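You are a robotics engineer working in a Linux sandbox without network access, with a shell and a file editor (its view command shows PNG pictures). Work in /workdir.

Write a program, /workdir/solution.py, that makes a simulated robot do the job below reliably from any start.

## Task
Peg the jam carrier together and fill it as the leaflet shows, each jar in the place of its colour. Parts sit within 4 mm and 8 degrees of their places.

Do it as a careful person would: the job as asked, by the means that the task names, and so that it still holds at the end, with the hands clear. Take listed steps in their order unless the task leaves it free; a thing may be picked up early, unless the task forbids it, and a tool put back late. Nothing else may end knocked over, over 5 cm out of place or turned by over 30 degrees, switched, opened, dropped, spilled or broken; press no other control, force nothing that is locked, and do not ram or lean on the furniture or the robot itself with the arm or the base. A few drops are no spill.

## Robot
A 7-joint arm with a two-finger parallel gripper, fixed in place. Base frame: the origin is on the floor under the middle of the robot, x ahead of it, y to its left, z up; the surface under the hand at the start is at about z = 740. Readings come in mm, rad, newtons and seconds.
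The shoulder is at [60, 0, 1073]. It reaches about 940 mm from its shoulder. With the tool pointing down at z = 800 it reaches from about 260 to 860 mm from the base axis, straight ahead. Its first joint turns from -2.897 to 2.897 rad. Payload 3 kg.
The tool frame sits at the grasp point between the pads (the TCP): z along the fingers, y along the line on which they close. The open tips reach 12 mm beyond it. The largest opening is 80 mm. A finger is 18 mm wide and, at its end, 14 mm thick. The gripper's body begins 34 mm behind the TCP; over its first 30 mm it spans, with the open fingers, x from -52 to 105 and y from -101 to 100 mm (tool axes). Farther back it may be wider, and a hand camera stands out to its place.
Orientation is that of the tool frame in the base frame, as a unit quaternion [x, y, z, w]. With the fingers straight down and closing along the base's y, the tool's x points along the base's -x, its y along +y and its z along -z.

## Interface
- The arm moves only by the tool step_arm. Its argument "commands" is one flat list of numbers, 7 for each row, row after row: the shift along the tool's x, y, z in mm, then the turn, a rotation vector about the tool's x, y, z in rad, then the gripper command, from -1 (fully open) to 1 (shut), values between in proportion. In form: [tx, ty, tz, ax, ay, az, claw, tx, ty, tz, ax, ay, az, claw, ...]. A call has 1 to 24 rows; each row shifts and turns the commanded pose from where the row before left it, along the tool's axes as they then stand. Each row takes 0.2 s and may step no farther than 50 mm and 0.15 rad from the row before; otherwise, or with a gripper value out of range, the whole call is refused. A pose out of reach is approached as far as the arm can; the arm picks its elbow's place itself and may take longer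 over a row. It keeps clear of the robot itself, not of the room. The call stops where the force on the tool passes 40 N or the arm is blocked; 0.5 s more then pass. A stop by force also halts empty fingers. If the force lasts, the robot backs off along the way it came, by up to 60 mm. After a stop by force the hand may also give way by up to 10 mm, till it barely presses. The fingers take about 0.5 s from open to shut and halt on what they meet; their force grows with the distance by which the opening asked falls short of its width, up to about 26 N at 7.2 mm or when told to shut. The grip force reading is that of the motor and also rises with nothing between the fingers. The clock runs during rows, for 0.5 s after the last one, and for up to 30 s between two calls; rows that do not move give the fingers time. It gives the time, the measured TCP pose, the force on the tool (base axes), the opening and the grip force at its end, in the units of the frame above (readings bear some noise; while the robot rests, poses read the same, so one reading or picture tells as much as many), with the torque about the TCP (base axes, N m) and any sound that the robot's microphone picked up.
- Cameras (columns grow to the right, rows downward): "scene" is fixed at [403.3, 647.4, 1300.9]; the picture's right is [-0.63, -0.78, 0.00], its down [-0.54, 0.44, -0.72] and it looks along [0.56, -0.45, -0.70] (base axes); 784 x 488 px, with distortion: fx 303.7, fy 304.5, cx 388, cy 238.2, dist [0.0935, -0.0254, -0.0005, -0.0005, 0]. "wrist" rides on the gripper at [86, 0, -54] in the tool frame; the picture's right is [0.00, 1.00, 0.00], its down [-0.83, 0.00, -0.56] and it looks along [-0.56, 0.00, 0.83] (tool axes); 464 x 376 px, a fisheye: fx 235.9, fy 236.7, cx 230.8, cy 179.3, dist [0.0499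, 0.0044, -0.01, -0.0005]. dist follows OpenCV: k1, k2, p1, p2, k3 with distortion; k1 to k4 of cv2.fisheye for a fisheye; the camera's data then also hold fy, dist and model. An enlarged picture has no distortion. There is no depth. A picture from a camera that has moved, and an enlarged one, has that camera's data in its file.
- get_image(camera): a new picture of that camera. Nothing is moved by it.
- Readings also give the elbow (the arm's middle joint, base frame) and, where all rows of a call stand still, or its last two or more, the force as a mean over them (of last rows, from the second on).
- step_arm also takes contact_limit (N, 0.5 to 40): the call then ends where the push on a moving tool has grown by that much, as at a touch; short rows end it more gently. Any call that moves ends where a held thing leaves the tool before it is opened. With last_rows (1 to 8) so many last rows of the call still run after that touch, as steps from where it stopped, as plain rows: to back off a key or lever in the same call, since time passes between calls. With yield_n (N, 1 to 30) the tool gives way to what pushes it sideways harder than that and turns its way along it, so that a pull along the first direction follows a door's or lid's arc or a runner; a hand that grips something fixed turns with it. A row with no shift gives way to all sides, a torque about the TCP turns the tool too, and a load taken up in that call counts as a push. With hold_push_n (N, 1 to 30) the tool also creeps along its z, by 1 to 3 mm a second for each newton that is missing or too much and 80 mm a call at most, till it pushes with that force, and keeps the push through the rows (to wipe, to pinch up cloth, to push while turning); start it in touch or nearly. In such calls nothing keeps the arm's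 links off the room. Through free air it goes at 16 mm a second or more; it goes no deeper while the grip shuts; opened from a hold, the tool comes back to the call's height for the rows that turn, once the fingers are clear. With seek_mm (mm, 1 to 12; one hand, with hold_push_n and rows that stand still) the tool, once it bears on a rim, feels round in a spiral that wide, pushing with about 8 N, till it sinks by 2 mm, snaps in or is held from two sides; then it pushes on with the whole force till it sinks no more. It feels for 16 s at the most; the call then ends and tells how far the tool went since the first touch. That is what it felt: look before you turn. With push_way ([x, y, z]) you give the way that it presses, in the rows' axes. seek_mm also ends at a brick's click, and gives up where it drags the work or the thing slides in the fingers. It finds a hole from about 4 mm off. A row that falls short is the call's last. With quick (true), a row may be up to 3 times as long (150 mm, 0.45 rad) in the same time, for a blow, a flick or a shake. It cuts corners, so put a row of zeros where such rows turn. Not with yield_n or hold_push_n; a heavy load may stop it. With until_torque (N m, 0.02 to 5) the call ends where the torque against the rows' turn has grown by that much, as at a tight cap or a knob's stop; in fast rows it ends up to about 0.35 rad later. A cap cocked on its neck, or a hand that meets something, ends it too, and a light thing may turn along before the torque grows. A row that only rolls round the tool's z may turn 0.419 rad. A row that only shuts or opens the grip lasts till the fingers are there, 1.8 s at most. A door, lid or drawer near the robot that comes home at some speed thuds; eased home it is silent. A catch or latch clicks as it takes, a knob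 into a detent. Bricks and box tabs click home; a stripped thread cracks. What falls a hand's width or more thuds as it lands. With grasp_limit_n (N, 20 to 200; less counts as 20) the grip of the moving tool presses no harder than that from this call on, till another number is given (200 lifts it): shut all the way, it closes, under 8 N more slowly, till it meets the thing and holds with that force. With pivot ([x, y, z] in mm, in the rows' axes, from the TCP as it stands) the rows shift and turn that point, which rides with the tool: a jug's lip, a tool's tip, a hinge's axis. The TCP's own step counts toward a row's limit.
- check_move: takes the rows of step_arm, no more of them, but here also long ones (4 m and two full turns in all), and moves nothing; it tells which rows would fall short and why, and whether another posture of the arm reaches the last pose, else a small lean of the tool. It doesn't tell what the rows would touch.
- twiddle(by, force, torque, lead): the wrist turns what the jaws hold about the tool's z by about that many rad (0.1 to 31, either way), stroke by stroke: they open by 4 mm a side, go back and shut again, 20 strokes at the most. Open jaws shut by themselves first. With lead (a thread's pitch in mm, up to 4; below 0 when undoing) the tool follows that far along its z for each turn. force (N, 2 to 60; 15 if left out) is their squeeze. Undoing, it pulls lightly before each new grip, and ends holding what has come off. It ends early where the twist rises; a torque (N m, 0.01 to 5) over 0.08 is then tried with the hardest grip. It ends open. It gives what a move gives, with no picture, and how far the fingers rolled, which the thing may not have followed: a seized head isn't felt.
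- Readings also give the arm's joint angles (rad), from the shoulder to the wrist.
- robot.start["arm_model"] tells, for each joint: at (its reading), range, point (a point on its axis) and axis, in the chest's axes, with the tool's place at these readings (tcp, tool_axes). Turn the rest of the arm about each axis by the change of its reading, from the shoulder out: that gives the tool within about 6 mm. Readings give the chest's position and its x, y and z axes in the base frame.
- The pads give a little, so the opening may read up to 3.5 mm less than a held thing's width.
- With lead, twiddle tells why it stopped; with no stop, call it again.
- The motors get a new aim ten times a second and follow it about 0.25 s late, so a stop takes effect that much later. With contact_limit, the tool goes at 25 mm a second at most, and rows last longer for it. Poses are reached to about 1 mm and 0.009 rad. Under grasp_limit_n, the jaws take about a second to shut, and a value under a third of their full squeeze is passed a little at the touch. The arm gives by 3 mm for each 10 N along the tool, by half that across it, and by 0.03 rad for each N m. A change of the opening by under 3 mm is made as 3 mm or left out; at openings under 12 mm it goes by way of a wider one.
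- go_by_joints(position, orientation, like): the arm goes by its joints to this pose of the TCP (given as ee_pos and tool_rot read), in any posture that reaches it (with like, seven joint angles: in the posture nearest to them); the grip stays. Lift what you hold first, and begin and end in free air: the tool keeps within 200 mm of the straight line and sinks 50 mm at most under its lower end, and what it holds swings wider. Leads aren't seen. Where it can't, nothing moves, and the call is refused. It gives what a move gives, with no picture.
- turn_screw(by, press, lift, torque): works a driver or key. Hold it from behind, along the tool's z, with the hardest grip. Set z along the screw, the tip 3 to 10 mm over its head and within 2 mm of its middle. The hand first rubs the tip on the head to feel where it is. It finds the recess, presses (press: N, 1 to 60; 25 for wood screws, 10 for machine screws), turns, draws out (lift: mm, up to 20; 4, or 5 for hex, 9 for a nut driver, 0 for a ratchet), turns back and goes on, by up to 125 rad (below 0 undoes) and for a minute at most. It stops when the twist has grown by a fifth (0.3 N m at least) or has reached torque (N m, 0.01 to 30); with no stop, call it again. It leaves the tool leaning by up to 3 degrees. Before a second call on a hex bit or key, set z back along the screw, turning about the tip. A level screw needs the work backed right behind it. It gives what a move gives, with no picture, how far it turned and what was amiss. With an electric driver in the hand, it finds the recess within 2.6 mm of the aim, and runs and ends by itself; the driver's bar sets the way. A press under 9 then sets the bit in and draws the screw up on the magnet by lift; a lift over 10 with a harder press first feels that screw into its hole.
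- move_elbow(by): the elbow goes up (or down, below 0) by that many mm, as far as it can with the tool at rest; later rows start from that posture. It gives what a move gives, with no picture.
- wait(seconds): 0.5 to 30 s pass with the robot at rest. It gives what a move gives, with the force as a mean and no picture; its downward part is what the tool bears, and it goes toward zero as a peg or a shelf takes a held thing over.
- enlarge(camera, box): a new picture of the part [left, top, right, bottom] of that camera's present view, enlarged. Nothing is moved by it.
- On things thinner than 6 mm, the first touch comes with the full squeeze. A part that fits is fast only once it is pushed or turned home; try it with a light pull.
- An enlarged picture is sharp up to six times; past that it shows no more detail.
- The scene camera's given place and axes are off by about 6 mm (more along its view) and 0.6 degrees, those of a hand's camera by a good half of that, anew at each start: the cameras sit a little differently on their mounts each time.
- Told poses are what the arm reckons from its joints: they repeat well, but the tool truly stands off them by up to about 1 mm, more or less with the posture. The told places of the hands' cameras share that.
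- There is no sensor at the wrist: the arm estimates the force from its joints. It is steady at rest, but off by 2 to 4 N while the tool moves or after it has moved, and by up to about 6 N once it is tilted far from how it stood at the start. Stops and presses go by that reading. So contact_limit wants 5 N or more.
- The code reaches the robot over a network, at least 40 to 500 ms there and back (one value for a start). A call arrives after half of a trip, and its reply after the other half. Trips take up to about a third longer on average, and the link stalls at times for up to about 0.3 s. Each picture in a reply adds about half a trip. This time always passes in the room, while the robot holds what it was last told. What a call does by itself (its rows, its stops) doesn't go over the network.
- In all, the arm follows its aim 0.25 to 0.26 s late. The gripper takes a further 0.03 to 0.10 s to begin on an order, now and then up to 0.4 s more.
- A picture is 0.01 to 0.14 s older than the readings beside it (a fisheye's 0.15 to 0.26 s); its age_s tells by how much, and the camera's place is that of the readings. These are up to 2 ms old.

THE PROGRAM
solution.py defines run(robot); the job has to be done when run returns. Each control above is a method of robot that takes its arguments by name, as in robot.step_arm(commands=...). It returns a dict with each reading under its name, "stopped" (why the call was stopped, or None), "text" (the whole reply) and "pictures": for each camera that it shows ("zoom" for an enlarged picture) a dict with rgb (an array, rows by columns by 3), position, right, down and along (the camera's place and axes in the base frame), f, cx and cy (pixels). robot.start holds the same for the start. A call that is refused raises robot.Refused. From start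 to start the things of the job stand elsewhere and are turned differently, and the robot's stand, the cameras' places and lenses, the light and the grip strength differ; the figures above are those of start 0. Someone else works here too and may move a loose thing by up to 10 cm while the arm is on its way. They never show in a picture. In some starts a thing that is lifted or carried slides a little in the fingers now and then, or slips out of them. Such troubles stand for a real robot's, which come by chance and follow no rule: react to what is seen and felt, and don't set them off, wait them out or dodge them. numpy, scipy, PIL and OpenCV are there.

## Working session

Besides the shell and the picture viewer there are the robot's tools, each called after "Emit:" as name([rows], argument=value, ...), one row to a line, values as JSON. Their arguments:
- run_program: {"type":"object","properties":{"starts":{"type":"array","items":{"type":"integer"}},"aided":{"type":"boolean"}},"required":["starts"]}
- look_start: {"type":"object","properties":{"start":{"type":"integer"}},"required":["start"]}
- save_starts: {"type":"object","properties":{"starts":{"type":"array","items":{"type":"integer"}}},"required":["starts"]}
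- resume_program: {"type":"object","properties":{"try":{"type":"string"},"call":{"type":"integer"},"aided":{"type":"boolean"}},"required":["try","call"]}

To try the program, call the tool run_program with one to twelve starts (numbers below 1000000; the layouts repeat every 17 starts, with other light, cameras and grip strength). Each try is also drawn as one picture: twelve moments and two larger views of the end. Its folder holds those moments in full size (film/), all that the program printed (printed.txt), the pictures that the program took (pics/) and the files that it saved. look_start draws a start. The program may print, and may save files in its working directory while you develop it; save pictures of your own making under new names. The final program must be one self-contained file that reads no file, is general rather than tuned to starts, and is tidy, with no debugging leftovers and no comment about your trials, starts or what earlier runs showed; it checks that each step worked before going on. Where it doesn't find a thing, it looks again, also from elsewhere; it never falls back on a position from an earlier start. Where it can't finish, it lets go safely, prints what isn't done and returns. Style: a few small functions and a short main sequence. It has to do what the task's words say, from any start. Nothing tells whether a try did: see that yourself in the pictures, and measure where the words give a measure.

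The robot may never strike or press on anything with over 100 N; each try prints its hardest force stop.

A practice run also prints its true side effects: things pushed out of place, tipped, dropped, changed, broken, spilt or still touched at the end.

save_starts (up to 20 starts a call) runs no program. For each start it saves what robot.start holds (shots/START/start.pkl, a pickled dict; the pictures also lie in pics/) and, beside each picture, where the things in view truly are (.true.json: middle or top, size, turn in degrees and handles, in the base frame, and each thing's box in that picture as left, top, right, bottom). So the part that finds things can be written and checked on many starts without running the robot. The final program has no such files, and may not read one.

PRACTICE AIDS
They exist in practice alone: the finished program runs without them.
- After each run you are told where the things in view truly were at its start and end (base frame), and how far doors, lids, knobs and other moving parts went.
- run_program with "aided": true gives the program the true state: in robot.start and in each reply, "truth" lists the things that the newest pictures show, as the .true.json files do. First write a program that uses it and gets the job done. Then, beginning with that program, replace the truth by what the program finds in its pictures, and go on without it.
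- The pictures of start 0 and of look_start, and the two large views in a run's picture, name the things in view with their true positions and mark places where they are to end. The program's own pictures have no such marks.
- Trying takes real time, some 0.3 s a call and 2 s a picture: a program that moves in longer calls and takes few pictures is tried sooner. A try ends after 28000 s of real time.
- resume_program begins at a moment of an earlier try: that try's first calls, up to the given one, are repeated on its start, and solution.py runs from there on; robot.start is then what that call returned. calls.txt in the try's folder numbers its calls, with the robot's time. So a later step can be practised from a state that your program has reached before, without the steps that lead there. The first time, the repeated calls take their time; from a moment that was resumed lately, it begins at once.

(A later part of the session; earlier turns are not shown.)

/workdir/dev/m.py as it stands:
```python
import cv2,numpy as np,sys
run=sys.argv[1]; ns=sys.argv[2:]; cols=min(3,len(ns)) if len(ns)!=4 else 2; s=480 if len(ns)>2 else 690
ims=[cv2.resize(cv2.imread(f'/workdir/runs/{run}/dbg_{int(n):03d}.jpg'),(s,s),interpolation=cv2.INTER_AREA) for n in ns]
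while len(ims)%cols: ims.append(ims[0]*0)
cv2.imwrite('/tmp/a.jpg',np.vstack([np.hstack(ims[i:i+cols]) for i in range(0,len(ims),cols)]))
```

Emit:
run_program(starts=[35,36,37,38,39,40,41,42,43,44,45,46], aided=true)

```text
start 35: the program ran to its end; ended at 1598 s after 893 calls; force stops 0; side effects: none; picture: runs/029_start35/film.png
truly, at the start (base frame, mm): carrier trough middle [699.0, 295.0, 770.0], turned -39.0 degrees; end board middle [268.0, 467.0, 826.0], turned -41.0 degrees; short divider middle [333.0, 411.0, 763.0], turned -41.0 degrees; end board middle [300.0, 440.0, 826.0], turned -41.0 degrees; short divider middle [363.0, 385.0, 763.0], turned -41.0 degrees; long divider middle [393.0, 358.0, 763.0], turned 49.0 degrees; handle bar middle [548.0, 91.0, 746.0], turned -49.0 degrees; peg middle [511.0, 629.0, 766.0], turned -112.0 degrees; peg middle [550.0, 594.0, 766.0], turned -52.0 degrees; peg middle [480.0, 366.0, 766.0], turned -172.0 degrees; peg middle [248.0, 545.0, 766.0], turned 138.0 degrees; peg middle [596.0, 491.0, 766.0], turned 111.0 degrees; peg middle [524.0, 461.0, 766.0], turned -115.0 degrees; strawberry jam jar middle [929.0, -156.0, 773.0], turned -34.0 degrees; strawberry jam jar middle [807.0, -119.0, 773.0], turned -96.0 degrees; peach jam jar middle [665.0, 85.0, 773.0], turned -66.0 degrees
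truly, at the end (base frame, mm): carrier trough middle [619.0, 299.0, 770.0], turned -69.0 degrees; end board middle [581.0, 401.0, 821.0], turned -69.0 degrees; short divider middle [632.0, 266.0, 782.0], turned -69.0 degrees; end board middle [658.0, 196.0, 821.0], turned 111.0 degrees; short divider middle [607.0, 331.0, 782.0], turned 111.0 degrees; long divider middle [620.0, 298.0, 782.0], turned 111.0 degrees; handle bar middle [619.0, 298.0, 877.0], turned -69.0 degrees; peg middle [534.0, 397.0, 769.0], turned 110.0 degrees; peg middle [663.0, 183.0, 889.0], turned 110.0 degrees; peg middle [621.0, 168.0, 769.0], turned -69.0 degrees; peg middle [576.0, 414.0, 889.0], turned 111.0 degrees; peg middle [618.0, 429.0, 769.0], turned 111.0 degrees; strawberry jam jar middle [563.0, 350.0, 797.0], turned 37.0 degrees; strawberry jam jar middle [627.0, 377.0, 797.0], turned 25.0 degrees; peach jam jar middle [587.0, 287.0, 797.0], turned -105.0 degrees; peach jam jar middle [652.0, 311.0, 797.0], turned 139.0 degrees
2 the arm stopped: stopped in row 3: the held thing left the tool; the commanded pose is now the measured one; trying again
16 the arm stopped: stopped in row 4: the held thing left the tool; the commanded pose is now the measured one; trying again
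18 The carrier is pegged together and filled.
18 END real 2410 calls 893

start 36: the program did not end by itself; ended at 16 s after 15 calls; force stops 0; side effects: none; picture: runs/029_start36/film.png
truly, at the start (base frame, mm): carrier trough middle [521.0, 442.0, 770.0], turned -143.0 degrees; end board middle [172.0, 635.0, 826.0], turned -43.0 degrees; short divider middle [234.0, 576.0, 763.0], turned -43.0 degrees; end board middle [202.0, 606.0, 826.0], turned -43.0 degrees; short divider middle [264.0, 549.0, 763.0], turned -43.0 degrees; long divider middle [293.0, 521.0, 763.0], turned 47.0 degrees; handle bar middle [440.0, 235.0, 746.0], turned -44.0 degrees; peg middle [528.0, 644.0, 766.0], turned 153.0 degrees; peg middle [329.0, 736.0, 747.0], turned -79.0 degrees; peg middle [283.0, 735.0, 766.0], turned 46.0 degrees; peg middle [94.0, 653.0, 766.0], turned -39.0 degrees; peg middle [233.0, 389.0, 766.0], turned -29.0 degrees; peg middle [367.0, 803.0, 766.0], turned -146.0 degrees; strawberry jam jar middle [833.0, 168.0, 773.0], turned 28.0 degrees; strawberry jam jar middle [619.0, 109.0, 773.0], turned 171.0 degrees; peach jam jar middle [839.0, 13.0, 773.0], turned 60.0 degrees
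truly, at the end (base frame, mm): carrier trough middle [521.0, 442.0, 770.0], turned -143.0 degrees; end board middle [172.0, 635.0, 826.0], turned -43.0 degrees; short divider middle [234.0, 576.0, 763.0], turned -43.0 degrees; end board middle [202.0, 606.0, 826.0], turned -43.0 degrees; short divider middle [264.0, 549.0, 763.0], turned -43.0 degrees; long divider middle [293.0, 521.0, 763.0], turned 47.0 degrees; handle bar middle [440.0, 235.0, 746.0], turned -44.0 degrees; peg middle [528.0, 644.0, 766.0], turned 153.0 degrees; peg middle [329.0, 736.0, 747.0], turned -79.0 degrees; peg middle [283.0, 735.0, 766.0], turned 46.0 degrees; peg middle [94.0, 653.0, 766.0], turned -39.0 degrees; peg middle [233.0, 389.0, 766.0], turned -29.0 degrees; peg middle [367.0, 803.0, 766.0], turned -146.0 degrees; strawberry jam jar middle [833.0, 168.0, 773.0], turned 28.0 degrees; strawberry jam jar middle [619.0, 109.0, 773.0], turned 171.0 degrees; peach jam jar middle [839.0, 13.0, 773.0], turned 60.0 degrees

start 37: the program ran to its end; ended at 1245 s after 799 calls; force stops 0; side effects: none; picture: runs/029_start37/film.png
truly, at the start (base frame, mm): carrier trough middle [306.0, 590.0, 770.0], turned -102.0 degrees; end board middle [-60.0, 482.0, 826.0], turned 1.0 degrees; short divider middle [26.0, 484.0, 763.0], turned 1.0 degrees; end board middle [-18.0, 483.0, 826.0], turned 1.0 degrees; short divider middle [66.0, 485.0, 763.0], turned 1.0 degrees; long divider middle [106.0, 485.0, 763.0], turned 91.0 degrees; handle bar middle [375.0, 382.0, 746.0], turned 172.0 degrees; peg middle [-38.0, 655.0, 766.0], turned 26.0 degrees; peg middle [25.0, 775.0, 766.0], turned -1.0 degrees; peg middle [163.0, 524.0, 766.0], turned 101.0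 degrees; peg middle [-95.0, 672.0, 766.0], turned 22.0 degrees; peg middle [130.0, 749.0, 766.0], turned -152.0 degrees; peg middle [167.0, 615.0, 766.0], turned 43.0 degrees; strawberry jam jar middle [669.0, 608.0, 773.0], turned 52.0 degrees; strawberry jam jar middle [456.0, 481.0, 773.0], turned -178.0 degrees; peach jam jar middle [624.0, 515.0, 773.0], turned -77.0 degrees
truly, at the end (base frame, mm): carrier trough middle [344.0, 547.0, 770.0], turned -28.0 degrees; end board middle [247.0, 598.0, 821.0], turned -28.0 degrees; short divider middle [374.0, 531.0, 782.0], turned -27.0 degrees; end board middle [441.0, 497.0, 821.0], turned 152.0 degrees; short divider middle [313.0, 564.0, 782.0], turned 153.0 degrees; long divider middle [343.0, 547.0, 782.0], turned 152.0 degrees; handle bar middle [344.0, 548.0, 877.0], turned 152.0 degrees; peg middle [453.0, 490.0, 889.0], turned 152.0 degrees; peg middle [214.0, 564.0, 769.0], turned -28.0 degrees; peg middle [432.0, 451.0, 769.0], turned 153.0 degrees; peg middle [234.0, 604.0, 889.0], turned 153.0 degrees; peg middle [256.0, 644.0, 769.0], turned 152.0 degrees; peg middle [474.0, 531.0, 769.0], turned 152.0 degrees; strawberry jam jar middle [264.0, 549.0, 797.0], turned 63.0 degrees; strawberry jam jar middle [297.0, 609.0, 797.0], turned 9.0 degrees; peach jam jar middle [360.0, 579.0, 797.0], turned -71.0 degrees
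18 The carrier is pegged together and filled.
18 END real 2045 calls 798

start 38: the program ran to its end; ended at 575 s after 309 calls; force stops 0; side effects: none; picture: runs/029_start38/film.png
truly, at the start (base frame, mm): carrier trough middle [535.0, 259.0, 770.0], turned -41.0 degrees; end board middle [200.0, 523.0, 826.0], turned -48.0 degrees; short divider middle [257.0, 459.0, 763.0], turned -48.0 degrees; end board middle [228.0, 492.0, 826.0], turned -48.0 degrees; short divider middle [284.0, 429.0, 763.0], turned -48.0 degrees; long divider middle [311.0, 400.0, 763.0], turned 42.0 degrees; handle bar middle [412.0, 204.0, 746.0], turned -44.0 degrees; peg middle [343.0, 346.0, 766.0], turned -80.0 degrees; peg middle [352.0, 631.0, 766.0], turned -138.0 degrees; peg middle [136.0, 560.0, 766.0], turned -44.0 degrees; peg middle [356.0, 724.0, 766.0], turned 125.0 degrees; peg middle [684.0, 293.0, 766.0], turned 7.0 degrees; peg middle [398.0, 374.0, 766.0], turned -12.0 degrees; strawberry jam jar middle [938.0, 115.0, 773.0], turned -51.0 degrees; strawberry jam jar middle [636.0, 54.0, 773.0], turned -43.0 degrees; peach jam jar middle [705.0, -104.0, 773.0], turned -129.0 degrees
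truly, at the end (base frame, mm): carrier trough middle [536.0, 318.0, 770.0], turned -71.0 degrees; end board middle [500.0, 420.0, 821.0], turned -70.0 degrees; short divider middle [257.0, 459.0, 763.0], turned -48.0 degrees; end board middle [572.0, 216.0, 821.0], turned 109.0 degrees; short divider middle [284.0, 429.0, 763.0], turned -48.0 degrees; long divider middle [311.0, 400.0, 763.0], turned 42.0 degrees; handle bar middle [412.0, 204.0, 746.0], turned -44.0 degrees; peg middle [538.0, 448.0, 769.0], turned -71.0 degrees; peg middle [454.0, 741.0, 747.0], turned -149.0 degrees; peg middle [356.0, 724.0, 766.0], turned 125.0 degrees; peg middle [534.0, 188.0, 769.0], turned -71.0 degrees; peg middle [619.0, 218.0, 769.0], turned 110.0 degrees; strawberry jam jar middle [938.0, 115.0, 773.0], turned -51.0 degrees; strawberry jam jar middle [636.0, 54.0, 773.0], turned -43.0 degrees; peach jam jar middle [705.0, -104.0, 773.0], turned -129.0 degrees; peach jam jar middle [723.0, 146.0, 773.0], turned -47.0 degrees
6 the arm stopped: stopped in row 5: the held thing left the tool; the commanded pose is now the measured one; trying again
6 I find no way to take the peg; trying again
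6 I find no way to take the peg; trying again
6 I find no way to take the peg; trying again
6 I find no way to take the peg. Not done: peg, short divider, short divider, long divider, red jar, red jar, purple jar, purple jar, orange jar, orange jar, handle, peg, peg.
6 END real 954 calls 309

start 39: the program ran to its end; ended at 1617 s after 974 calls; force stops 0; side effects: none; picture: runs/029_start39/film.png
truly, at the start (base frame, mm): carrier trough middle [527.0, 265.0, 770.0], turned -49.0 degrees; end board middle [238.0, 496.0, 826.0], turned -50.0 degrees; short divider middle [293.0, 430.0, 763.0], turned -50.0 degrees; end board middle [265.0, 463.0, 826.0], turned -50.0 degrees; short divider middle [319.0, 399.0, 763.0], turned -50.0 degrees; long divider middle [344.0, 369.0, 763.0], turned 40.0 degrees; handle bar middle [438.0, 180.0, 746.0], turned -48.0 degrees; peg middle [543.0, 415.0, 766.0], turned -24.0 degrees; peg middle [580.0, 481.0, 766.0], turned -78.0 degrees; peg middle [607.0, 457.0, 766.0], turned 34.0 degrees; peg middle [421.0, 691.0, 766.0], turned 40.0 degrees; peg middle [269.0, 627.0, 766.0], turned -161.0 degrees; peg middle [644.0, 319.0, 766.0], turned 127.0 degrees; strawberry jam jar middle [600.0, 33.0, 773.0], turned 77.0 degrees; strawberry jam jar middle [838.0, 130.0, 773.0], turned -88.0 degrees; peach jam jar middle [822.0, -7.0, 773.0], turned -53.0 degrees
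truly, at the end (base frame, mm): carrier trough middle [543.0, 246.0, 770.0], turned -51.0 degrees; end board middle [474.0, 329.0, 821.0], turned -51.0 degrees; short divider middle [565.0, 218.0, 782.0], turned -51.0 degrees; end board middle [611.0, 162.0, 821.0], turned 129.0 degrees; short divider middle [521.0, 273.0, 782.0], turned 129.0 degrees; long divider middle [543.0, 245.0, 782.0], turned -51.0 degrees; handle bar middle [543.0, 245.0, 877.0], turned -51.0 degrees; peg middle [500.0, 370.0, 769.0], turned -51.0 degrees; peg middle [430.0, 313.0, 769.0], turned -51.0 degrees; peg middle [621.0, 151.0, 889.0], turned 129.0 degrees; peg middle [466.0, 340.0, 889.0], turned -51.0 degrees; peg middle [586.0, 122.0, 769.0], turned 129.0 degrees; strawberry jam jar middle [471.0, 280.0, 797.0], turned -21.0 degrees; strawberry jam jar middle [526.0, 322.0, 797.0], turned 62.0 degrees; peach jam jar middle [514.0, 224.0, 797.0], turned -24.0 degrees; peach jam jar middle [569.0, 268.0, 797.0], turned -103.0 degrees
12 the jar is not where it was; trying again
18 The carrier is pegged together and filled.
18 END real 2612 calls 974

start 40: the program ran to its end; ended at 1455 s after 785 calls; force stops 0; side effects: none; picture: runs/029_start40/film.png
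truly, at the start (base frame, mm): carrier trough middle [540.0, 354.0, 770.0], turned -43.0 degrees; end board middle [165.0, 613.0, 826.0], turned -44.0 degrees; short divider middle [226.0, 553.0, 763.0], turned -44.0 degrees; end board middle [195.0, 584.0, 826.0], turned -44.0 degrees; short divider middle [255.0, 525.0, 763.0], turned -44.0 degrees; long divider middle [283.0, 497.0, 763.0], turned 46.0 degrees; handle bar middle [465.0, 242.0, 746.0], turned -47.0 degrees; peg middle [398.0, 494.0, 766.0], turned 119.0 degrees; peg middle [288.0, 721.0, 766.0], turned 146.0 degrees; peg middle [405.0, 536.0, 766.0], turned -117.0 degrees; peg middle [141.0, 724.0, 766.0], turned 158.0 degrees; peg middle [480.0, 585.0, 766.0], turned 176.0 degrees; peg middle [464.0, 750.0, 766.0], turned -152.0 degrees; strawberry jam jar middle [691.0, 136.0, 773.0], turned -158.0 degrees; strawberry jam jar middle [857.0, 265.0, 773.0], turned -43.0 degrees; peach jam jar middle [601.0, 70.0, 773.0], turned -49.0 degrees
truly, at the end (base frame, mm): carrier trough middle [539.0, 356.0, 770.0], turned -43.0 degrees; end board middle [460.0, 431.0, 821.0], turned -43.0 degrees; short divider middle [565.0, 333.0, 782.0], turned -43.0 degrees; end board middle [619.0, 282.0, 821.0], turned 137.0 degrees; short divider middle [514.0, 380.0, 782.0], turned 137.0 degrees; long divider middle [539.0, 357.0, 782.0], turned -43.0 degrees; handle bar middle [539.0, 356.0, 877.0], turned -43.0 degrees; peg middle [479.0, 473.0, 769.0], turned 137.0 degrees; peg middle [418.0, 407.0, 769.0], turned -43.0 degrees; peg middle [660.0, 306.0, 769.0], turned 137.0 degrees; peg middle [450.0, 440.0, 889.0], turned -43.0 degrees; peg middle [599.0, 240.0, 769.0], turned -43.0 degrees; peg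 middle [628.0, 272.0, 889.0], turned -43.0 degrees; strawberry jam jar middle [512.0, 429.0, 797.0], turned -24.0 degrees; strawberry jam jar middle [463.0, 380.0, 797.0], turned 7.0 degrees; peach jam jar middle [515.0, 331.0, 797.0], turned -13.0 degrees
4 the jar is not where it was; trying again
18 The carrier is pegged together and filled.
18 END real 2233 calls 785

start 41: the program ran to its end; ended at 1256 s after 842 calls; force stops 0; side effects: none; picture: runs/029_start41/film.png
truly, at the start (base frame, mm): carrier trough middle [443.0, 377.0, 770.0], turned -44.0 degrees; end board middle [130.0, 624.0, 826.0], turned -47.0 degrees; short divider middle [189.0, 561.0, 763.0], turned -47.0 degrees; end board middle [159.0, 593.0, 826.0], turned -47.0 degrees; short divider middle [216.0, 532.0, 763.0], turned -47.0 degrees; long divider middle [244.0, 503.0, 763.0], turned 43.0 degrees; handle bar middle [536.0, 449.0, 746.0], turned -45.0 degrees; peg middle [245.0, 751.0, 766.0], turned 25.0 degrees; peg middle [100.0, 681.0, 766.0], turned -112.0 degrees; peg middle [442.0, 607.0, 766.0], turned -65.0 degrees; peg middle [534.0, 573.0, 766.0], turned -88.0 degrees; peg middle [550.0, 499.0, 766.0], turned -148.0 degrees; peg middle [382.0, 830.0, 766.0], turned -145.0 degrees; strawberry jam jar middle [766.0, 326.0, 773.0], turned 169.0 degrees; strawberry jam jar middle [674.0, -43.0, 773.0], turned -119.0 degrees; peach jam jar middle [724.0, 101.0, 773.0], turned 56.0 degrees
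truly, at the end (base frame, mm): carrier trough middle [441.0, 379.0, 770.0], turned -45.0 degrees; end board middle [365.0, 456.0, 821.0], turned -45.0 degrees; short divider middle [466.0, 354.0, 782.0], turned -45.0 degrees; end board middle [518.0, 302.0, 821.0], turned 135.0 degrees; short divider middle [416.0, 404.0, 782.0], turned 135.0 degrees; long divider middle [441.0, 379.0, 782.0], turned -45.0 degrees; handle bar middle [442.0, 379.0, 877.0], turned -45.0 degrees; peg middle [322.0, 434.0, 769.0], turned -45.0 degrees; peg middle [528.0, 292.0, 889.0], turned 135.0 degrees; peg middle [385.0, 498.0, 769.0], turned -45.0 degrees; peg middle [496.0, 260.0, 769.0], turned 135.0 degrees; peg middle [356.0, 466.0, 889.0], turned 135.0 degrees; strawberry jam jar middle [415.0, 453.0, 797.0], turned -80.0 degrees; strawberry jam jar middle [368.0, 402.0, 797.0], turned 179.0 degrees; peach jam jar middle [417.0, 355.0, 797.0], turned 116.0 degrees; peach jam jar middle [467.0, 404.0, 797.0], turned -26.0 degrees
18 I find no way to take the peg; trying again
18 The carrier is pegged together and filled.
18 END real 2132 calls 842

start 42: the program ran to its end; ended at 1505 s after 854 calls; force stops 0; side effects: none; picture: runs/029_start42/film.png
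truly, at the start (base frame, mm): carrier trough middle [574.0, 272.0, 770.0], turned -142.0 degrees; end board middle [170.0, 534.0, 826.0], turned -43.0 degrees; short divider middle [233.0, 475.0, 763.0], turned -43.0 degrees; end board middle [201.0, 505.0, 826.0], turned -43.0 degrees; short divider middle [262.0, 448.0, 763.0], turned -43.0 degrees; long divider middle [291.0, 421.0, 763.0], turned 47.0 degrees; handle bar middle [397.0, 167.0, 746.0], turned 128.0 degrees; peg middle [593.0, 469.0, 766.0], turned 133.0 degrees; peg middle [425.0, 362.0, 766.0], turned -117.0 degrees; peg middle [499.0, 471.0, 766.0], turned -6.0 degrees; peg middle [130.0, 678.0, 766.0], turned 83.0 degrees; peg middle [465.0, 505.0, 766.0], turned -133.0 degrees; peg middle [421.0, 462.0, 766.0], turned 92.0 degrees; strawberry jam jar middle [596.0, 73.0, 773.0], turned -50.0 degrees; strawberry jam jar middle [739.0, -84.0, 773.0], turned -7.0 degrees; peach jam jar middle [708.0, 23.0, 773.0], turned -116.0 degrees
truly, at the end (base frame, mm): carrier trough middle [492.0, 255.0, 770.0], turned -46.0 degrees; end board middle [417.0, 332.0, 821.0], turned -46.0 degrees; short divider middle [517.0, 230.0, 782.0], turned -46.0 degrees; end board middle [569.0, 177.0, 821.0], turned 134.0 degrees; short divider middle [468.0, 280.0, 782.0], turned 134.0 degrees; long divider middle [492.0, 255.0, 782.0], turned -46.0 degrees; handle bar middle [493.0, 255.0, 877.0], turned 134.0 degrees; peg middle [547.0, 135.0, 769.0], turned 134.0 degrees; peg middle [578.0, 167.0, 889.0], turned 134.0 degrees; peg middle [611.0, 198.0, 769.0], turned -46.0 degrees; peg middle [407.0, 343.0, 889.0], turned -45.0 degrees; peg middle [439.0, 374.0, 769.0], turned -46.0 degrees; peg middle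 [374.0, 311.0, 769.0], turned 134.0 degrees; strawberry jam jar middle [468.0, 329.0, 797.0], turned -100.0 degrees; strawberry jam jar middle [418.0, 281.0, 797.0], turned -53.0 degrees; peach jam jar middle [468.0, 231.0, 797.0], turned 126.0 degrees
18 The carrier is pegged together and filled.
18 END real 2361 calls 854

start 43: the program ran to its end; ended at 1752 s after 1156 calls; force stops 1, the hardest at 40 N; side effects: none; picture: runs/029_start43/film.png
truly, at the start (base frame, mm): carrier trough middle [449.0, 281.0, 770.0], turned -45.0 degrees; end board middle [121.0, 542.0, 826.0], turned -52.0 degrees; short divider middle [174.0, 475.0, 763.0], turned -52.0 degrees; end board middle [147.0, 509.0, 826.0], turned -52.0 degrees; short divider middle [199.0, 443.0, 763.0], turned -52.0 degrees; long divider middle [223.0, 411.0, 763.0], turned 38.0 degrees; handle bar middle [392.0, 114.0, 746.0], turned -46.0 degrees; peg middle [516.0, 684.0, 766.0], turned 140.0 degrees; peg middle [536.0, 507.0, 766.0], turned 12.0 degrees; peg middle [508.0, 377.0, 766.0], turned -31.0 degrees; peg middle [457.0, 712.0, 766.0], turned -69.0 degrees; peg middle [467.0, 666.0, 766.0], turned -17.0 degrees; peg middle [550.0, 403.0, 766.0], turned 64.0 degrees; strawberry jam jar middle [818.0, -90.0, 773.0], turned 107.0 degrees; strawberry jam jar middle [593.0, 86.0, 773.0], turned -173.0 degrees; peach jam jar middle [841.0, 16.0, 773.0], turned 81.0 degrees
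truly, at the end (base frame, mm): carrier trough middle [441.0, 295.0, 770.0], turned -49.0 degrees; end board middle [370.0, 377.0, 821.0], turned -49.0 degrees; short divider middle [464.0, 269.0, 782.0], turned -49.0 degrees; end board middle [513.0, 213.0, 821.0], turned 131.0 degrees; short divider middle [418.0, 321.0, 782.0], turned 131.0 degrees; long divider middle [441.0, 295.0, 782.0], turned 131.0 degrees; handle bar middle [441.0, 296.0, 877.0], turned -49.0 degrees; peg middle [523.0, 203.0, 889.0], turned -49.0 degrees; peg middle [393.0, 417.0, 769.0], turned 131.0 degrees; peg middle [555.0, 232.0, 769.0], turned 131.0 degrees; peg middle [360.0, 388.0, 889.0], turned -49.0 degrees; peg middle [326.0, 359.0, 769.0], turned -49.0 degrees; peg middle [488.0, 173.0, 769.0], turned -49.0 degrees; strawberry jam jar middle [367.0, 325.0, 797.0], turned -174.0 degrees; strawberry jam jar middle [421.0, 371.0, 797.0], turned 129.0 degrees; peach jam jar middle [414.0, 273.0, 797.0], turned 118.0 degrees
5 the arm stopped: stopped in row 1: the held thing left the tool; the commanded pose is now the measured one; trying again
7 the arm stopped: stopped in row 4: the held thing left the tool; the commanded pose is now the measured one; trying again
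8 the short divider did not go in; trying again
18 The carrier is pegged together and filled.
18 END real 2938 calls 1156

start 44: the program ran to its end; ended at 1686 s after 1053 calls; force stops 1, the hardest at 40 N; side effects: jc peg0 on the floor; picture: runs/029_start44/film.png
truly, at the start (base frame, mm): carrier trough middle [466.0, 389.0, 770.0], turned -32.0 degrees; end board middle [59.0, 580.0, 826.0], turned -43.0 degrees; short divider middle [122.0, 522.0, 763.0], turned -43.0 degrees; end board middle [90.0, 551.0, 826.0], turned -43.0 degrees; short divider middle [152.0, 495.0, 763.0], turned -43.0 degrees; long divider middle [181.0, 467.0, 763.0], turned 47.0 degrees; handle bar middle [309.0, 241.0, 746.0], turned -35.0 degrees; peg middle [151.0, 723.0, 766.0], turned 87.0 degrees; peg middle [104.0, 706.0, 766.0], turned 134.0 degrees; peg middle [367.0, 573.0, 766.0], turned 59.0 degrees; peg middle [389.0, 654.0, 766.0], turned -163.0 degrees; peg middle [332.0, 322.0, 766.0], turned -74.0 degrees; peg middle [291.0, 478.0, 766.0], turned 57.0 degrees; strawberry jam jar middle [574.0, 133.0, 773.0], turned 42.0 degrees; strawberry jam jar middle [695.0, 301.0, 773.0], turned 157.0 degrees; peach jam jar middle [843.0, 226.0, 773.0], turned -178.0 degrees
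truly, at the end (base frame, mm): carrier trough middle [459.0, 387.0, 770.0], turned -31.0 degrees; end board middle [366.0, 443.0, 821.0], turned -31.0 degrees; short divider middle [489.0, 369.0, 782.0], turned 149.0 degrees; end board middle [554.0, 332.0, 821.0], turned 149.0 degrees; short divider middle [429.0, 405.0, 782.0], turned -31.0 degrees; long divider middle [459.0, 387.0, 782.0], turned 149.0 degrees; handle bar middle [460.0, 387.0, 877.0], turned -31.0 degrees; peg middle [104.0, 706.0, 766.0], turned 134.0 degrees; peg middle [588.0, 363.0, 769.0], turned -31.0 degrees; peg middle [331.0, 412.0, 769.0], turned 149.0 degrees; peg middle [377.0, 489.0, 769.0], turned -31.0 degrees; strawberry jam jar middle [381.0, 395.0, 797.0], turned -48.0 degrees; strawberry jam jar middle [417.0, 454.0, 797.0], turned 95.0 degrees; peach jam jar middle [442.0, 357.0, 797.0], turned 7.0 degrees; peach jam jar middle [477.0, 418.0, 797.0], turned 38.0 degrees; grape jam jar middle [502.0, 321.0, 797.0], turned 145.0 degrees
17 the fingers missed the peg; trying again
17 I cannot find the peg; trying again
17 I cannot find the peg; trying again
17 I cannot find the peg; trying again
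17 I cannot find the peg. Not done: peg, peg.
17 END real 2525 calls 1053

start 45: the program ran to its end; ended at 1558 s after 923 calls; force stops 0; side effects: none; picture: runs/029_start45/film.png
truly, at the start (base frame, mm): carrier trough middle [469.0, 347.0, 770.0], turned -35.0 degrees; end board middle [176.0, 580.0, 826.0], turned -45.0 degrees; short divider middle [237.0, 519.0, 763.0], turned -45.0 degrees; end board middle [206.0, 550.0, 826.0], turned -45.0 degrees; short divider middle [265.0, 490.0, 763.0], turned -45.0 degrees; long divider middle [293.0, 462.0, 763.0], turned 45.0 degrees; handle bar middle [381.0, 238.0, 746.0], turned -42.0 degrees; peg middle [417.0, 708.0, 766.0], turned 143.0 degrees; peg middle [541.0, 500.0, 766.0], turned -42.0 degrees; peg middle [515.0, 622.0, 766.0], turned -138.0 degrees; peg middle [464.0, 790.0, 766.0], turned 37.0 degrees; peg middle [144.0, 679.0, 766.0], turned -165.0 degrees; peg middle [545.0, 570.0, 766.0], turned 31.0 degrees; strawberry jam jar middle [694.0, 254.0, 773.0], turned -107.0 degrees; strawberry jam jar middle [789.0, 141.0, 773.0], turned -19.0 degrees; peach jam jar middle [536.0, 107.0, 773.0], turned 102.0 degrees
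truly, at the end (base frame, mm): carrier trough middle [489.0, 323.0, 770.0], turned -52.0 degrees; end board middle [422.0, 408.0, 821.0], turned -52.0 degrees; short divider middle [510.0, 295.0, 782.0], turned 128.0 degrees; end board middle [555.0, 237.0, 821.0], turned 128.0 degrees; short divider middle [467.0, 351.0, 782.0], turned 128.0 degrees; long divider middle [488.0, 323.0, 782.0], turned -52.0 degrees; handle bar middle [488.0, 323.0, 877.0], turned -52.0 degrees; peg middle [378.0, 393.0, 769.0], turned -52.0 degrees; peg middle [528.0, 198.0, 769.0], turned 128.0 degrees; peg middle [449.0, 448.0, 769.0], turned 128.0 degrees; peg middle [563.0, 226.0, 889.0], turned 128.0 degrees; peg middle [413.0, 420.0, 889.0], turned -52.0 degrees; peg middle [599.0, 254.0, 769.0], turned -52.0 degrees; strawberry jam jar middle [473.0, 399.0, 797.0], turned 0.0 degrees; strawberry jam jar middle [419.0, 359.0, 797.0], turned 62.0 degrees; peach jam jar middle [516.0, 345.0, 797.0], turned -43.0 degrees
15 the jar is not where it was; trying again
18 The carrier is pegged together and filled.
18 END real 2422 calls 923

start 46: the program ran to its end; ended at 1301 s after 865 calls; force stops 0; side effects: none; picture: runs/029_start46/film.png
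truly, at the start (base frame, mm): carrier trough middle [343.0, 377.0, 770.0], turned -43.0 degrees; end board middle [14.0, 671.0, 826.0], turned -47.0 degrees; short divider middle [72.0, 608.0, 763.0], turned -47.0 degrees; end board middle [42.0, 640.0, 826.0], turned -47.0 degrees; short divider middle [99.0, 578.0, 763.0], turned -47.0 degrees; long divider middle [126.0, 549.0, 763.0], turned 43.0 degrees; handle bar middle [232.0, 279.0, 746.0], turned -54.0 degrees; peg middle [217.0, 849.0, 766.0], turned -35.0 degrees; peg middle [175.0, 792.0, 766.0], turned 68.0 degrees; peg middle [429.0, 574.0, 766.0], turned 114.0 degrees; peg middle [45.0, 795.0, 766.0], turned 84.0 degrees; peg middle [9.0, 737.0, 766.0], turned 140.0 degrees; peg middle [363.0, 612.0, 766.0], turned 112.0 degrees; strawberry jam jar middle [591.0, 376.0, 773.0], turned 169.0 degrees; strawberry jam jar middle [444.0, 106.0, 773.0], turned -78.0 degrees; peach jam jar middle [676.0, 68.0, 773.0], turned 120.0 degrees
truly, at the end (base frame, mm): carrier trough middle [344.0, 378.0, 770.0], turned -42.0 degrees; end board middle [264.0, 452.0, 821.0], turned -42.0 degrees; short divider middle [371.0, 355.0, 782.0], turned -42.0 degrees; end board middle [425.0, 305.0, 821.0], turned 138.0 degrees; short divider middle [318.0, 403.0, 782.0], turned 138.0 degrees; long divider middle [345.0, 379.0, 782.0], turned -42.0 degrees; handle bar middle [345.0, 379.0, 877.0], turned 138.0 degrees; peg middle [435.0, 295.0, 889.0], turned 138.0 degrees; peg middle [283.0, 495.0, 769.0], turned -42.0 degrees; peg middle [405.0, 262.0, 769.0], turned 138.0 degrees; peg middle [254.0, 461.0, 889.0], turned -42.0 degrees; peg middle [222.0, 428.0, 769.0], turned -42.0 degrees; strawberry jam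 jar middle [315.0, 451.0, 797.0], turned 92.0 degrees; strawberry jam jar middle [268.0, 402.0, 797.0], turned -73.0 degrees; peach jam jar middle [321.0, 352.0, 797.0], turned 139.0 degrees; peach jam jar middle [369.0, 405.0, 797.0], turned 46.0 degrees
18 The carrier is pegged together and filled.
18 END real 2254 calls 865
```

```bash
cd /workdir/dev; ls -la ../runs/029_start36 ../runs/029_start36/*/ | head -50; cat ../runs/029_start36/printed.txt; cat ../runs/029_start36/calls.txt | cut -c1-200; cat ../runs/029_start36/log.txt ../runs/029_start36/trace.txt
```

```text
../runs/029_start36:
total 1256
drwxr-xr-x   4 agent agent    4096 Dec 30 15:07 .
drwxr-xr-x 102 agent agent    4096 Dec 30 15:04 ..
-rw-r--r--   1 agent agent     264 Jan  1  1970 calls.txt
drwxr-xr-x   2 agent agent    4096 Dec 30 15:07 film
-rw-r--r--   1 agent agent 1162150 Jan  1  1970 film.png
drwxr-xr-x   2 agent agent    4096 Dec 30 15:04 pics
-rw-r--r--   1 agent agent       0 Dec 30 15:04 printed.txt
-rw-r--r--   1 agent agent   98878 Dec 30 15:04 solution.py

../runs/029_start36/film/:
total 3408
drwxr-xr-x 2 agent agent   4096 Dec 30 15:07 .
drwxr-xr-x 4 agent agent   4096 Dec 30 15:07 ..
-rw-r--r-- 1 agent agent 300964 Jan  1  1970 00_0s.png
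-rw-r--r-- 1 agent agent 300964 Jan  1  1970 01_0s.png
-rw-r--r-- 1 agent agent 273945 Jan  1  1970 02_5s.png
-rw-r--r-- 1 agent agent 273945 Jan  1  1970 03_5s.png
-rw-r--r-- 1 agent agent 273945 Jan  1  1970 04_5s.png
-rw-r--r-- 1 agent agent 273945 Jan  1  1970 05_5s.png
-rw-r--r-- 1 agent agent 289917 Jan  1  1970 06_12s.png
-rw-r--r-- 1 agent agent 289917 Jan  1  1970 07_12s.png
-rw-r--r-- 1 agent agent 289917 Jan  1  1970 08_12s.png
-rw-r--r-- 1 agent agent 289917 Jan  1  1970 09_12s.png
-rw-r--r-- 1 agent agent 303941 Jan  1  1970 10_16s.png
-rw-r--r-- 1 agent agent 303941 Jan  1  1970 11_16s.png

../runs/029_start36/pics/:
total 2536
drwxr-xr-x 2 agent agent   4096 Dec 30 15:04 .
drwxr-xr-x 4 agent agent   4096 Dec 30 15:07 ..
-rw-r--r-- 1 agent agent    274 Jan  1  1970 000_scene.json
-rw-r--r-- 1 agent agent 620315 Jan  1  1970 000_scene.png
-rw-r--r-- 1 agent agent    269 Jan  1  1970 000_wrist.json
-rw-r--r-- 1 agent agent 269909 Jan  1  1970 000_wrist.png
-rw-r--r-- 1 agent agent    195 Jan  1  1970 003_zoom.json
-rw-r--r-- 1 agent agent 335294 Jan  1  1970 003_zoom.png
-rw-r--r-- 1 agent agent    195 Jan  1  1970 007_zoom.json
-rw-r--r-- 1 agent agent 335794 Jan  1  1970 007_zoom.png
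-rw-r--r-- 1 agent agent    196 Jan  1  1970 010_zoom.json
-rw-r--r-- 1 agent agent 333037 Jan  1  1970 010_zoom.png
-rw-r--r-- 1 agent agent    197 Jan  1  1970 014_zoom.json
-rw-r--r-- 1 agent agent 331365 Jan  1  1970 014_zoom.png
-rw-r--r-- 1 agent agent    196 Jan  1  1970 017_zoom.json
-rw-r--r-- 1 agent agent 326251 Jan  1  1970 017_zoom.png
1 2.7 s go_by_joints
2 3.8 s wait
3 3.9 s enlarge
4 5.4 s go_by_joints
5 6.5 s wait
6 6.6 s enlarge
7 8.9 s go_by_joints
8 10.0 s wait
9 10.1 s enlarge
10 11.6 s go_by_joints
11 12.7 s wait
12 12.8 s enlarge
13 14.3 s go_by_joints
14 15.4 s wait
15 15.5 s enlargecat: ../runs/029_start36/log.txt: No such file or directory
cat: ../runs/029_start36/trace.txt: No such file or directory
```

```bash
cd /workdir/dev; awk '/^== STEP 17/{p=1} p' ../runs/029_start44/log.txt | grep -v TRUE | cut -c1-220 | head -24; echo; awk '/^== STEP 6/{p=1} p' ../runs/029_start38/log.txt | grep -v TRUE | cut -c1-220 | head -24; echo;  awk '/^== STEP 7/{p=1} /^== STEP 9/{p=0} p' ../runs/029_start43/log.txt | grep -v TRUE | cut -c1-170 | head -70
```

```text
== STEP 17 peg call 683 real 1839 clock 1075
  look peg  [0.7 0.4 0.0 -0.0 -0.0 -6.5] 0.90 #150
PICK peg  grip 1 cost 2.1 at [151.1 724.3] call 686
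!! the fingers missed the peg; trying again
  look peg  [-1.0 -3.3 0.0 -0.0 -0.0 -4.7] 0.06 #151
REFIND peg
  likely chg #152
  likely chg #153
  likely 3 [126.5 590.1 23.8]u-0.1 [278.2 687.4 45.5]u1.0 [278.9 688.7 44.8]u1.0 [247.0 656.5 45.7]u1.0 #154
  examine 0.50 [123.8 590.9 748.4] u-0.08 #155 3 call 725
  examine 0.26 [276.8 687.0 785.5] u1.00 #156 3 call 734
  likely 5 [92.6 617.0 23.0]u-0.0 [23.4 541.7 23.0]u-0.0 [25.3 541.6 23.2]u-0.0 [93.1 618.5 23.2]u-0.0 #157
  examine 0.53 [93.7 619.3 750.8] u-0.08 #158 3 call 759
  examine 0.41 [24.0 543.3 763.0] u0.00 #159 3 call 768
!! I cannot find the peg; trying again
REVIEW
  look trough  [0.2 -0.5 0.0 0.0 0.0 0.0] 0.69 #160
  look peg  [0.8 -0.4 0.0 0.0 0.0 10.4] 0.92 #161
REFIND peg
  likely chg [305.9 602.4 51.1]u1.0 [306.3 654.4 37.6]u1.0 [306.6 662.8 28.8]u1.0 [27.5 537.2 32.1]u-0.1 #162
  examine 0.21 [304.3 601.2 791.1] u1.00 #163 3 call 789
  examine 0.24 [308.6 660.9 768.7] u0.96 #164 3 call 798
  likely chg [394.0 253.5 9.7]u-0.0 [389.2 257.7 7.2]u0.0 #165
  examine 0.04 [405.4 265.9 747.0] u0.06 #166 3 call 808

== STEP 6 peg call 249 real 836 clock 465
  look peg  [0.2 1.4 0.0 -0.0 -0.0 -0.3] 0.89 #50
PICK peg  grip 2 cost 2.6 at [350.9 631.2] call 254
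  hover 0.93 [0.0 0.7 0.5] #51 
  width 15.1
  stop: stopped in row 5: the held thing left the tool; the commanded pose is now the measured one [0.1 -0.2 0.2] call 266
!! the arm stopped: stopped in row 5: the held thing left the tool; the commanded pose is now the measured one; trying again
REFIND peg
  likely chg [453.5 740.0 7.0]u-0.0 [453.5 740.0 7.0]u-0.0 [456.9 694.1 37.6]u0.8 [448.8 749.1 7.0]u0.0 #52
  examine 0.70 [453.2 740.5 747.0] u0.00 #53 3 call 283
  found [453.2 740.5 747.0] u0.00
  look peg  [-0.8 0.0 -0.6 -0.0 0.8 0.0] 0.78 #54
!! I find no way to take the peg; trying again
REVIEW
  look trough  [0.3 0.0 0.0 -0.0 -0.0 0.0] 0.81 #55
  look peg  [-0.2 0.0 -0.3 -0.0 0.0 -0.0] 0.73 #56
  look peg  [1.2 -1.0 0.0 0.0 0.0 -2.9] 0.92 #57
  look peg  [0.1 -0.1 0.0 0.0 0.0 0.7] 0.93 #58
  look peg  [0.2 0.0 -0.4 -0.0 0.1 -0.0] 0.69 #59
!! I find no way to take the peg; trying again
  look peg  [0.1 -0.0 0.6 -0.0 -0.2 -0.0] 0.74 #60
!! I find no way to take the peg; trying again
  look peg  [-0.4 0.0 0.1 -0.0 0.2 -0.0] 0.75 #61
!! I find no way to take the peg. Not done: peg, short divider, short divider, long divider, red jar, red jar, purple jar, purple jar, orange jar, orange jar, handle, peg, peg.

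== STEP 7 short divider call 423 real 1284 clock 713
  look short divider  [-0.6 -0.1 0.0 0.0 -0.0 0.1] 0.95 #78
PICK short divider  grip 0 cost 1.5 at [199.1 445.0] call 427
  hover 0.95 [0.2 -0.3 -0.2] #79 
  width 5.9
  stop: stopped in row 4: the held thing left the tool; the commanded pose is now the measured one [-0.5 -0.8 -0.7] call 439
!! the arm stopped: stopped in row 4: the held thing left the tool; the commanded pose is now the measured one; trying again
REFIND short divider
  likely chg [217.0 460.4 32.1]u1.0 [217.1 460.2 32.4]u1.0 [231.8 218.8 18.0]u1.0 [230.8 427.5 79.6]u0.1 #80
  examine 0.85 [216.5 460.7 772.1] u0.99 #81 3 call 456
  found [216.5 460.7 772.1] u0.99
  look short divider  [-1.1 -1.2 0.1 -0.0 0.0 0.3] 0.81 #82
PICK short divider  grip 0 cost 1.2 at [214.9 460.9] call 459
  hover 0.72 [-0.1 -1.4 -0.0] #83 
  width 5.6
   hand [-0.0 -0.0 0.0 -0.0 0.0 -0.0] 0.91 car [1.3 0.2 -0.0] 0.86 at [1.0 7.9 132.9 7.3 0.0 -0.2] F [-0.2 -0.4 1.1] #84
   hand [-0.0 -0.2 -0.0 0.1 0.0 -0.0] 0.91 car [0.1 -0.6 -0.0] 0.92 at [0.6 -0.3 38.6 0.2 -0.3 0.4] F [-0.5 -1.3 0.4] #85
   hand [-0.1 -0.1 -0.1 0.1 0.0 0.0] 0.93 car [-0.1 0.3 0.0] 0.94 at [0.0 0.4 24.6 -0.4 -0.0 -0.2] F [-1.5 -0.7 1.4] #86
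  stop: stopped in row 5: the force on the tool changed by as much as was asked; the commanded pos [-1.3 -1.2 1.2] call 483
   hand [-0.1 -0.1 -0.1 0.1 0.0 0.0] 0.74 car [-0.0 0.2 -0.1] 0.93 at [0.1 -0.0 8.6 -0.1 0.1 -0.1] F [-1.1 -1.1 0.8] #87
  stop: stopped in row 5: the force on the tool changed by as much as was asked; the commanded pos [-0.7 0.1 1.4] call 487
   hand [-0.1 0.3 -0.1 0.0 0.0 0.2] 0.86 car [-0.6 -0.1 -0.0] 0.88 at [0.1 0.3 5.7 0.3 -0.0 0.0] F [-0.8 -0.5 1.4] #88
  stop: stopped in row 5: the force on the tool changed by as much as was asked; the commanded pos [-0.6 -0.3 0.7] call 491
   hand [0.1 0.2 -1.3 0.1 2.4 0.2] 0.96 car [0.2 0.2 0.1] 0.94 at [-0.6 -1.8 11.8 -2.6 0.3 0.0] F [-0.8 -0.9 1.0] #89
  stop: stopped in row 5: the force on the tool changed by as much as was asked; the commanded pos [-0.4 0.3 1.2] call 495
   hand [0.2 0.0 -1.3 0.1 2.4 0.2] 0.98 car [-0.4 -1.3 0.2] 0.90 at [0.0 -1.1 2.5 0.0 -0.2 -0.2] F [-0.3 0.4 0.9] #90
   hand [0.3 0.0 -1.2 0.2 2.4 0.2] 0.93 car [-0.1 -0.6 0.2] 0.85 at [-0.2 -0.7 2.6 -0.2 -0.2 -0.4] F [1.9 2.4 5.3] #91
   hand [0.3 0.2 -1.2 0.2 2.4 0.2] 0.97 car [0.0 -0.3 0.0] 0.87 at [-0.1 -1.0 2.4 -0.2 0.4 -0.1] F [3.3 4.0 11.2] #92
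   hand [0.4 0.0 -1.2 0.2 2.4 0.2] 0.97 car [-0.6 -0.6 0.2] 0.89 at [-0.5 -2.2 2.4 -0.3 -0.3 -0.3] F [-0.8 -1.2 6.4] #93
   hand [0.4 0.1 -1.2 0.2 2.4 0.2] 0.97 car [0.2 -0.2 -0.0] 0.91 at [-0.3 -2.3 2.1 -0.1 -0.0 -0.3] F [-0.7 -0.1 10.5] #94
   hand [0.5 0.2 -1.2 0.2 2.4 0.2] 0.97 car [0.1 0.2 -0.0] 0.89 at [-0.3 -2.3 2.2 -0.2 0.2 -0.1] F [-0.1 0.2 14.7] #95
    car [-0.3 0.1 -0.1] 0.83 at  F [0.0 -0.1 -0.9] #96
  seated [-0.1 -0.0 -1.7] 0.96 #97
== STEP 8 short divider call 518 real 1445 clock 828
  look short divider  [-7.0 -0.0 0.0 0.0 -0.0 0.4] 0.79 #98
PICK short divider  grip 0 cost 1.5 at [170.8 481.7] call 522
  hover 0.88 [-0.9 -0.6 0.1] #99 
  width 5.6
   hand [-0.0 0.6 0.0 0.0 -0.0 0.2] 0.76 car [-1.0 1.3 -0.0] 0.73 at [0.8 -1.4 149.5 0.1 -0.2 -0.0] F [0.1 0.3 0.9] #100
   hand [0.3 1.1 -0.6 0.1 -2.7 0.3] 0.93 car [-0.7 0.9 -0.1] 0.85 at [0.4 0.8 38.1 2.6 0.1 0.1] F [-0.4 0.3 1.5] #101
   hand [0.3 0.9 -0.5 0.1 -2.7 0.2] 0.91 car [0.5 -0.3 -0.0] 0.87 at [-0.4 -0.4 38.5 0.1 -0.1 0.1] F [-1.2 0.0 0.7] #102
   hand [0.3 0.8 -0.5 0.2 -2.7 0.1] 0.88 car [0.1 -0.2 -0.0] 0.85 at [-0.4 0.6 24.1 0.1 -0.1 0.2] F [0.1 -0.2 0.6] #103
  stop: stopped in row 5: the force on the tool changed by as much as was asked; the commanded pos [-0.6 0.6 1.2] call 549
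   hand [0.3 0.8 -0.6 0.2 -2.7 0.1] 0.93 car [-0.7 -0.1 -0.3] 0.80 at [0.5 0.0 3.0 0.0 0.3 0.2] F [-0.5 0.8 0.8] #104
   hand [0.3 1.0 -0.6 0.2 -2.7 0.1] 0.93 car [-0.3 0.3 0.0] 0.78 at [0.8 -0.2 3.1 -0.2 0.1 0.2] F [-3.1 -1.3 7.7] #105
   hand [0.3 0.7 -0.6 0.3 -2.7 0.0] 0.94 car [0.5 -0.1 0.2] 0.84 at [0.5 0.1 2.5 0.4 -0.4 -0.2] F [-2.3 -2.8 13.3] #106
  stop: stopped in row 5: the force on the tool changed by as much as was asked; the commanded pos [-0.7 0.4 1.0] call 559
   hand [0.3 0.7 -0.6 0.3 -2.7 0.0] 0.91 car [0.1 -0.2 -0.4] 0.83 at [0.7 -0.0 5.7 -0.3 -0.2 0.2] F [-0.7 0.4 0.7] #107
  stop: stopped in row 5: the force on the tool changed by as much as was asked; the commanded pos [0.1 0.5 1.3] call 563
   hand [0.3 0.9 -0.6 0.3 -2.7 0.1] 0.96 car [-1.0 0.2 -0.2] 0.78 at [0.5 -0.6 4.3 -0.3 -0.2 0.3] F [-0.1 0.4 0.7] #108
   hand [0.3 0.7 -0.6 0.3 -2.7 -0.0] 0.94 car [-0.6 0.2 0.0] 0.80 at [0.3 0.2 3.0 0.2 0.2 0.1] F [0.8 -3.1 7.1] #109
   hand [0.3 0.8 -0.6 0.4 -2.7 -0.0] 0.96 car [-0.3 0.5 -0.1] 0.81 at [0.3 0.2 2.7 0.4 0.2 0.1] F [-0.8 -7.1 13.8] #110
  stop: stopped in row 5: the force on the tool changed by as much as was asked; the commanded pos [-0.6 -1.0 2.2] call 573
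   hand [0.3 1.0 -0.6 0.4 -2.7 0.1] 0.95 car [-1.0 1.8 -0.1] 0.84 at [0.5 -0.2 3.1 0.0 0.2 0.0] F [0.2 -0.6 1.5] #111
   hand [0.3 1.1 -0.6 0.4 -2.7 0.1] 0.96 car [-0.3 0.4 -0.1] 0.80 at [0.8 0.2 2.9 0.2 0.1 0.1] F [-2.6 -2.9 7.8] #112
   hand [0.3 1.1 -0.7 0.4 -2.7 0.1] 0.96 car [-0.3 1.1 -0.1] 0.77 at [1.0 0.1 2.8 0.3 -0.1 0.3] F [-3.4 -5.5 14.3] #113
  stop: stopped in row 5: the force on the tool changed by as much as was asked; the commanded pos [-0.7 -1.3 1.1] call 583
   hand [0.3 1.0 -0.7 0.4 -2.6 0.1] 0.96 car [-1.0 -0.5 -0.2] 0.80 at [0.8 -0.2 3.4 -0.2 -0.1 0.5] F [-0.4 -1.0 0.8] #114
   hand [0.4 1.0 -0.7 0.4 -2.6 0.1] 0.95 car [-0.1 -0.2 -0.1] 0.76 at [0.8 0.1 2.5 0.6 0.1 0.2] F [-0.3 -0.1 6.8] #115
   hand [0.4 0.8 -0.7 0.4 -2.6 0.0] 0.93 car [-0.5 0.1 -0.3] 0.73 at [1.2 0.2 3.1 0.1 0.2 0.2] F [-1.1 -1.5 12.7] #116
  BACK 3
   hand [0.4 1.1 -0.7 0.4 -2.6 0.1] 0.91 car [-0.7 -2.3 -0.2] 0.77 at [0.3 0.1 17.6 -0.3 -0.2 0.2] F [0.6 -0.5 -1.1] #117
   hand [0.4 0.9 -0.7 0.4 -2.6 0.0] 0.90 car [0.2 -0.1 -0.1] 0.86 at [-0.2 -0.1 24.3 -0.4 0.2 0.1] F [0.7 -0.3 0.2] #118
   hand [0.4 1.0 -0.7 0.4 -2.6 0.1] 0.90 car [-0.2 0.0 -0.1] 0.86 at [-0.6 0.1 38.9 0.4 -0.2 -0.2] F [-0.4 -0.1 -1.1] #119
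   hand [0.5 1.1 -0.7 0.4 -2.6 0.1] 0.86 car [0.3 -0.7 0.1] 0.78 at [0.0 1.1 150.1 0.1 0.1 -0.2] F [-0.2 0.5 -2.1] #120
   hand [0.5 1.1 -0.7 0.4 -2.6 0.1] 0.85 car [0.0 0.1 0.0] 0.80 at [0.0 1.0 150.1 0.1 0.1 -0.2] F [-0.1 0.5 -2.1] #121
   hand [0.5 1.1 -0.7 0.4 -2.6 0.1] 0.89 car [-0.3 0.3 -0.1] 0.88 at [-0.2 -0.9 39.0 0.1 0.0 -0.2] F [0.5 0.2 0.6] #122
   hand [0.5 0.9 -0.7 0.4 -2.6 0.0] 0.87 car [-0.0 0.5 -0.0] 0.88 at [0.2 -0.4 24.2 -0.2 -0.2 0.4] F [0.4 0.1 0.0] #123
   hand [0.5 1.0 -0.7 0.4 -2.6 0.0] 0.96 car [-0.5 -0.0 -0.2] 0.79 at [0.5 0.2 2.9 0.4 0.1 0.2] F [-1.6 -2.2 7.7] #124
   hand [0.5 1.1 -0.7 0.4 -2.6 0.1] 0.95 car [-0.4 0.5 -0.1] 0.77 at [0.7 0.0 3.0 0.3 0.3 0.3] F [-5.4 -3.8 15.2] #125
```

```bash
cd /workdir/dev; free -m; cat /sys/fs/cgroup/memory.events /sys/fs/cgroup/memory.max /sys/fs/cgroup/memory.peak 2>&1 | head; dmesg 2>/dev/null | tail -3; df -h /workdir | tail -1; grep -n "" ../runs/029_start44/calls.txt | sed -n '683,704p' | cut -c1-170; python3 m.py 029_start44 150 151 152
```

```text
               total        used        free      shared  buff/cache   available
Mem:            3984         323        3718          13         134        3661
Swap:              0           0           0
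cat: /sys/fs/cgroup/memory.events: No such file or directory
cat: /sys/fs/cgroup/memory.max: No such file or directory
cat: /sys/fs/cgroup/memory.peak: No such file or directory
/dev/vda        252G   11G   71G  14% /
683:683 1075.2 s enlarge
684:684 1079.8 s go_by_joints
685:685 1081.0 s wait
686:686 1081.2 s enlarge
687:687 1083.3 s wait
688:688 1083.5 s enlarge
689:689 1083.7 s enlarge
690:690 1084.7 s step_arm
691:691 1087.8 s go_by_joints
692:692 1089.1 s wait
693:693 1089.2 s enlarge
694:694 1092.4 s step_arm
695:695 1093.4 s step_arm
696:696 1094.5 s step_arm
697:697 1095.9 s step_arm
698:698 1097.2 s step_arm
699:699 1099.8 s go_by_joints
700:700 1101.0 s wait
701:701 1101.1 s enlarge
702:702 1102.3 s step_arm
703:703 1103.9 s go_by_joints
704:704 1104.8 s go_by_joints
```

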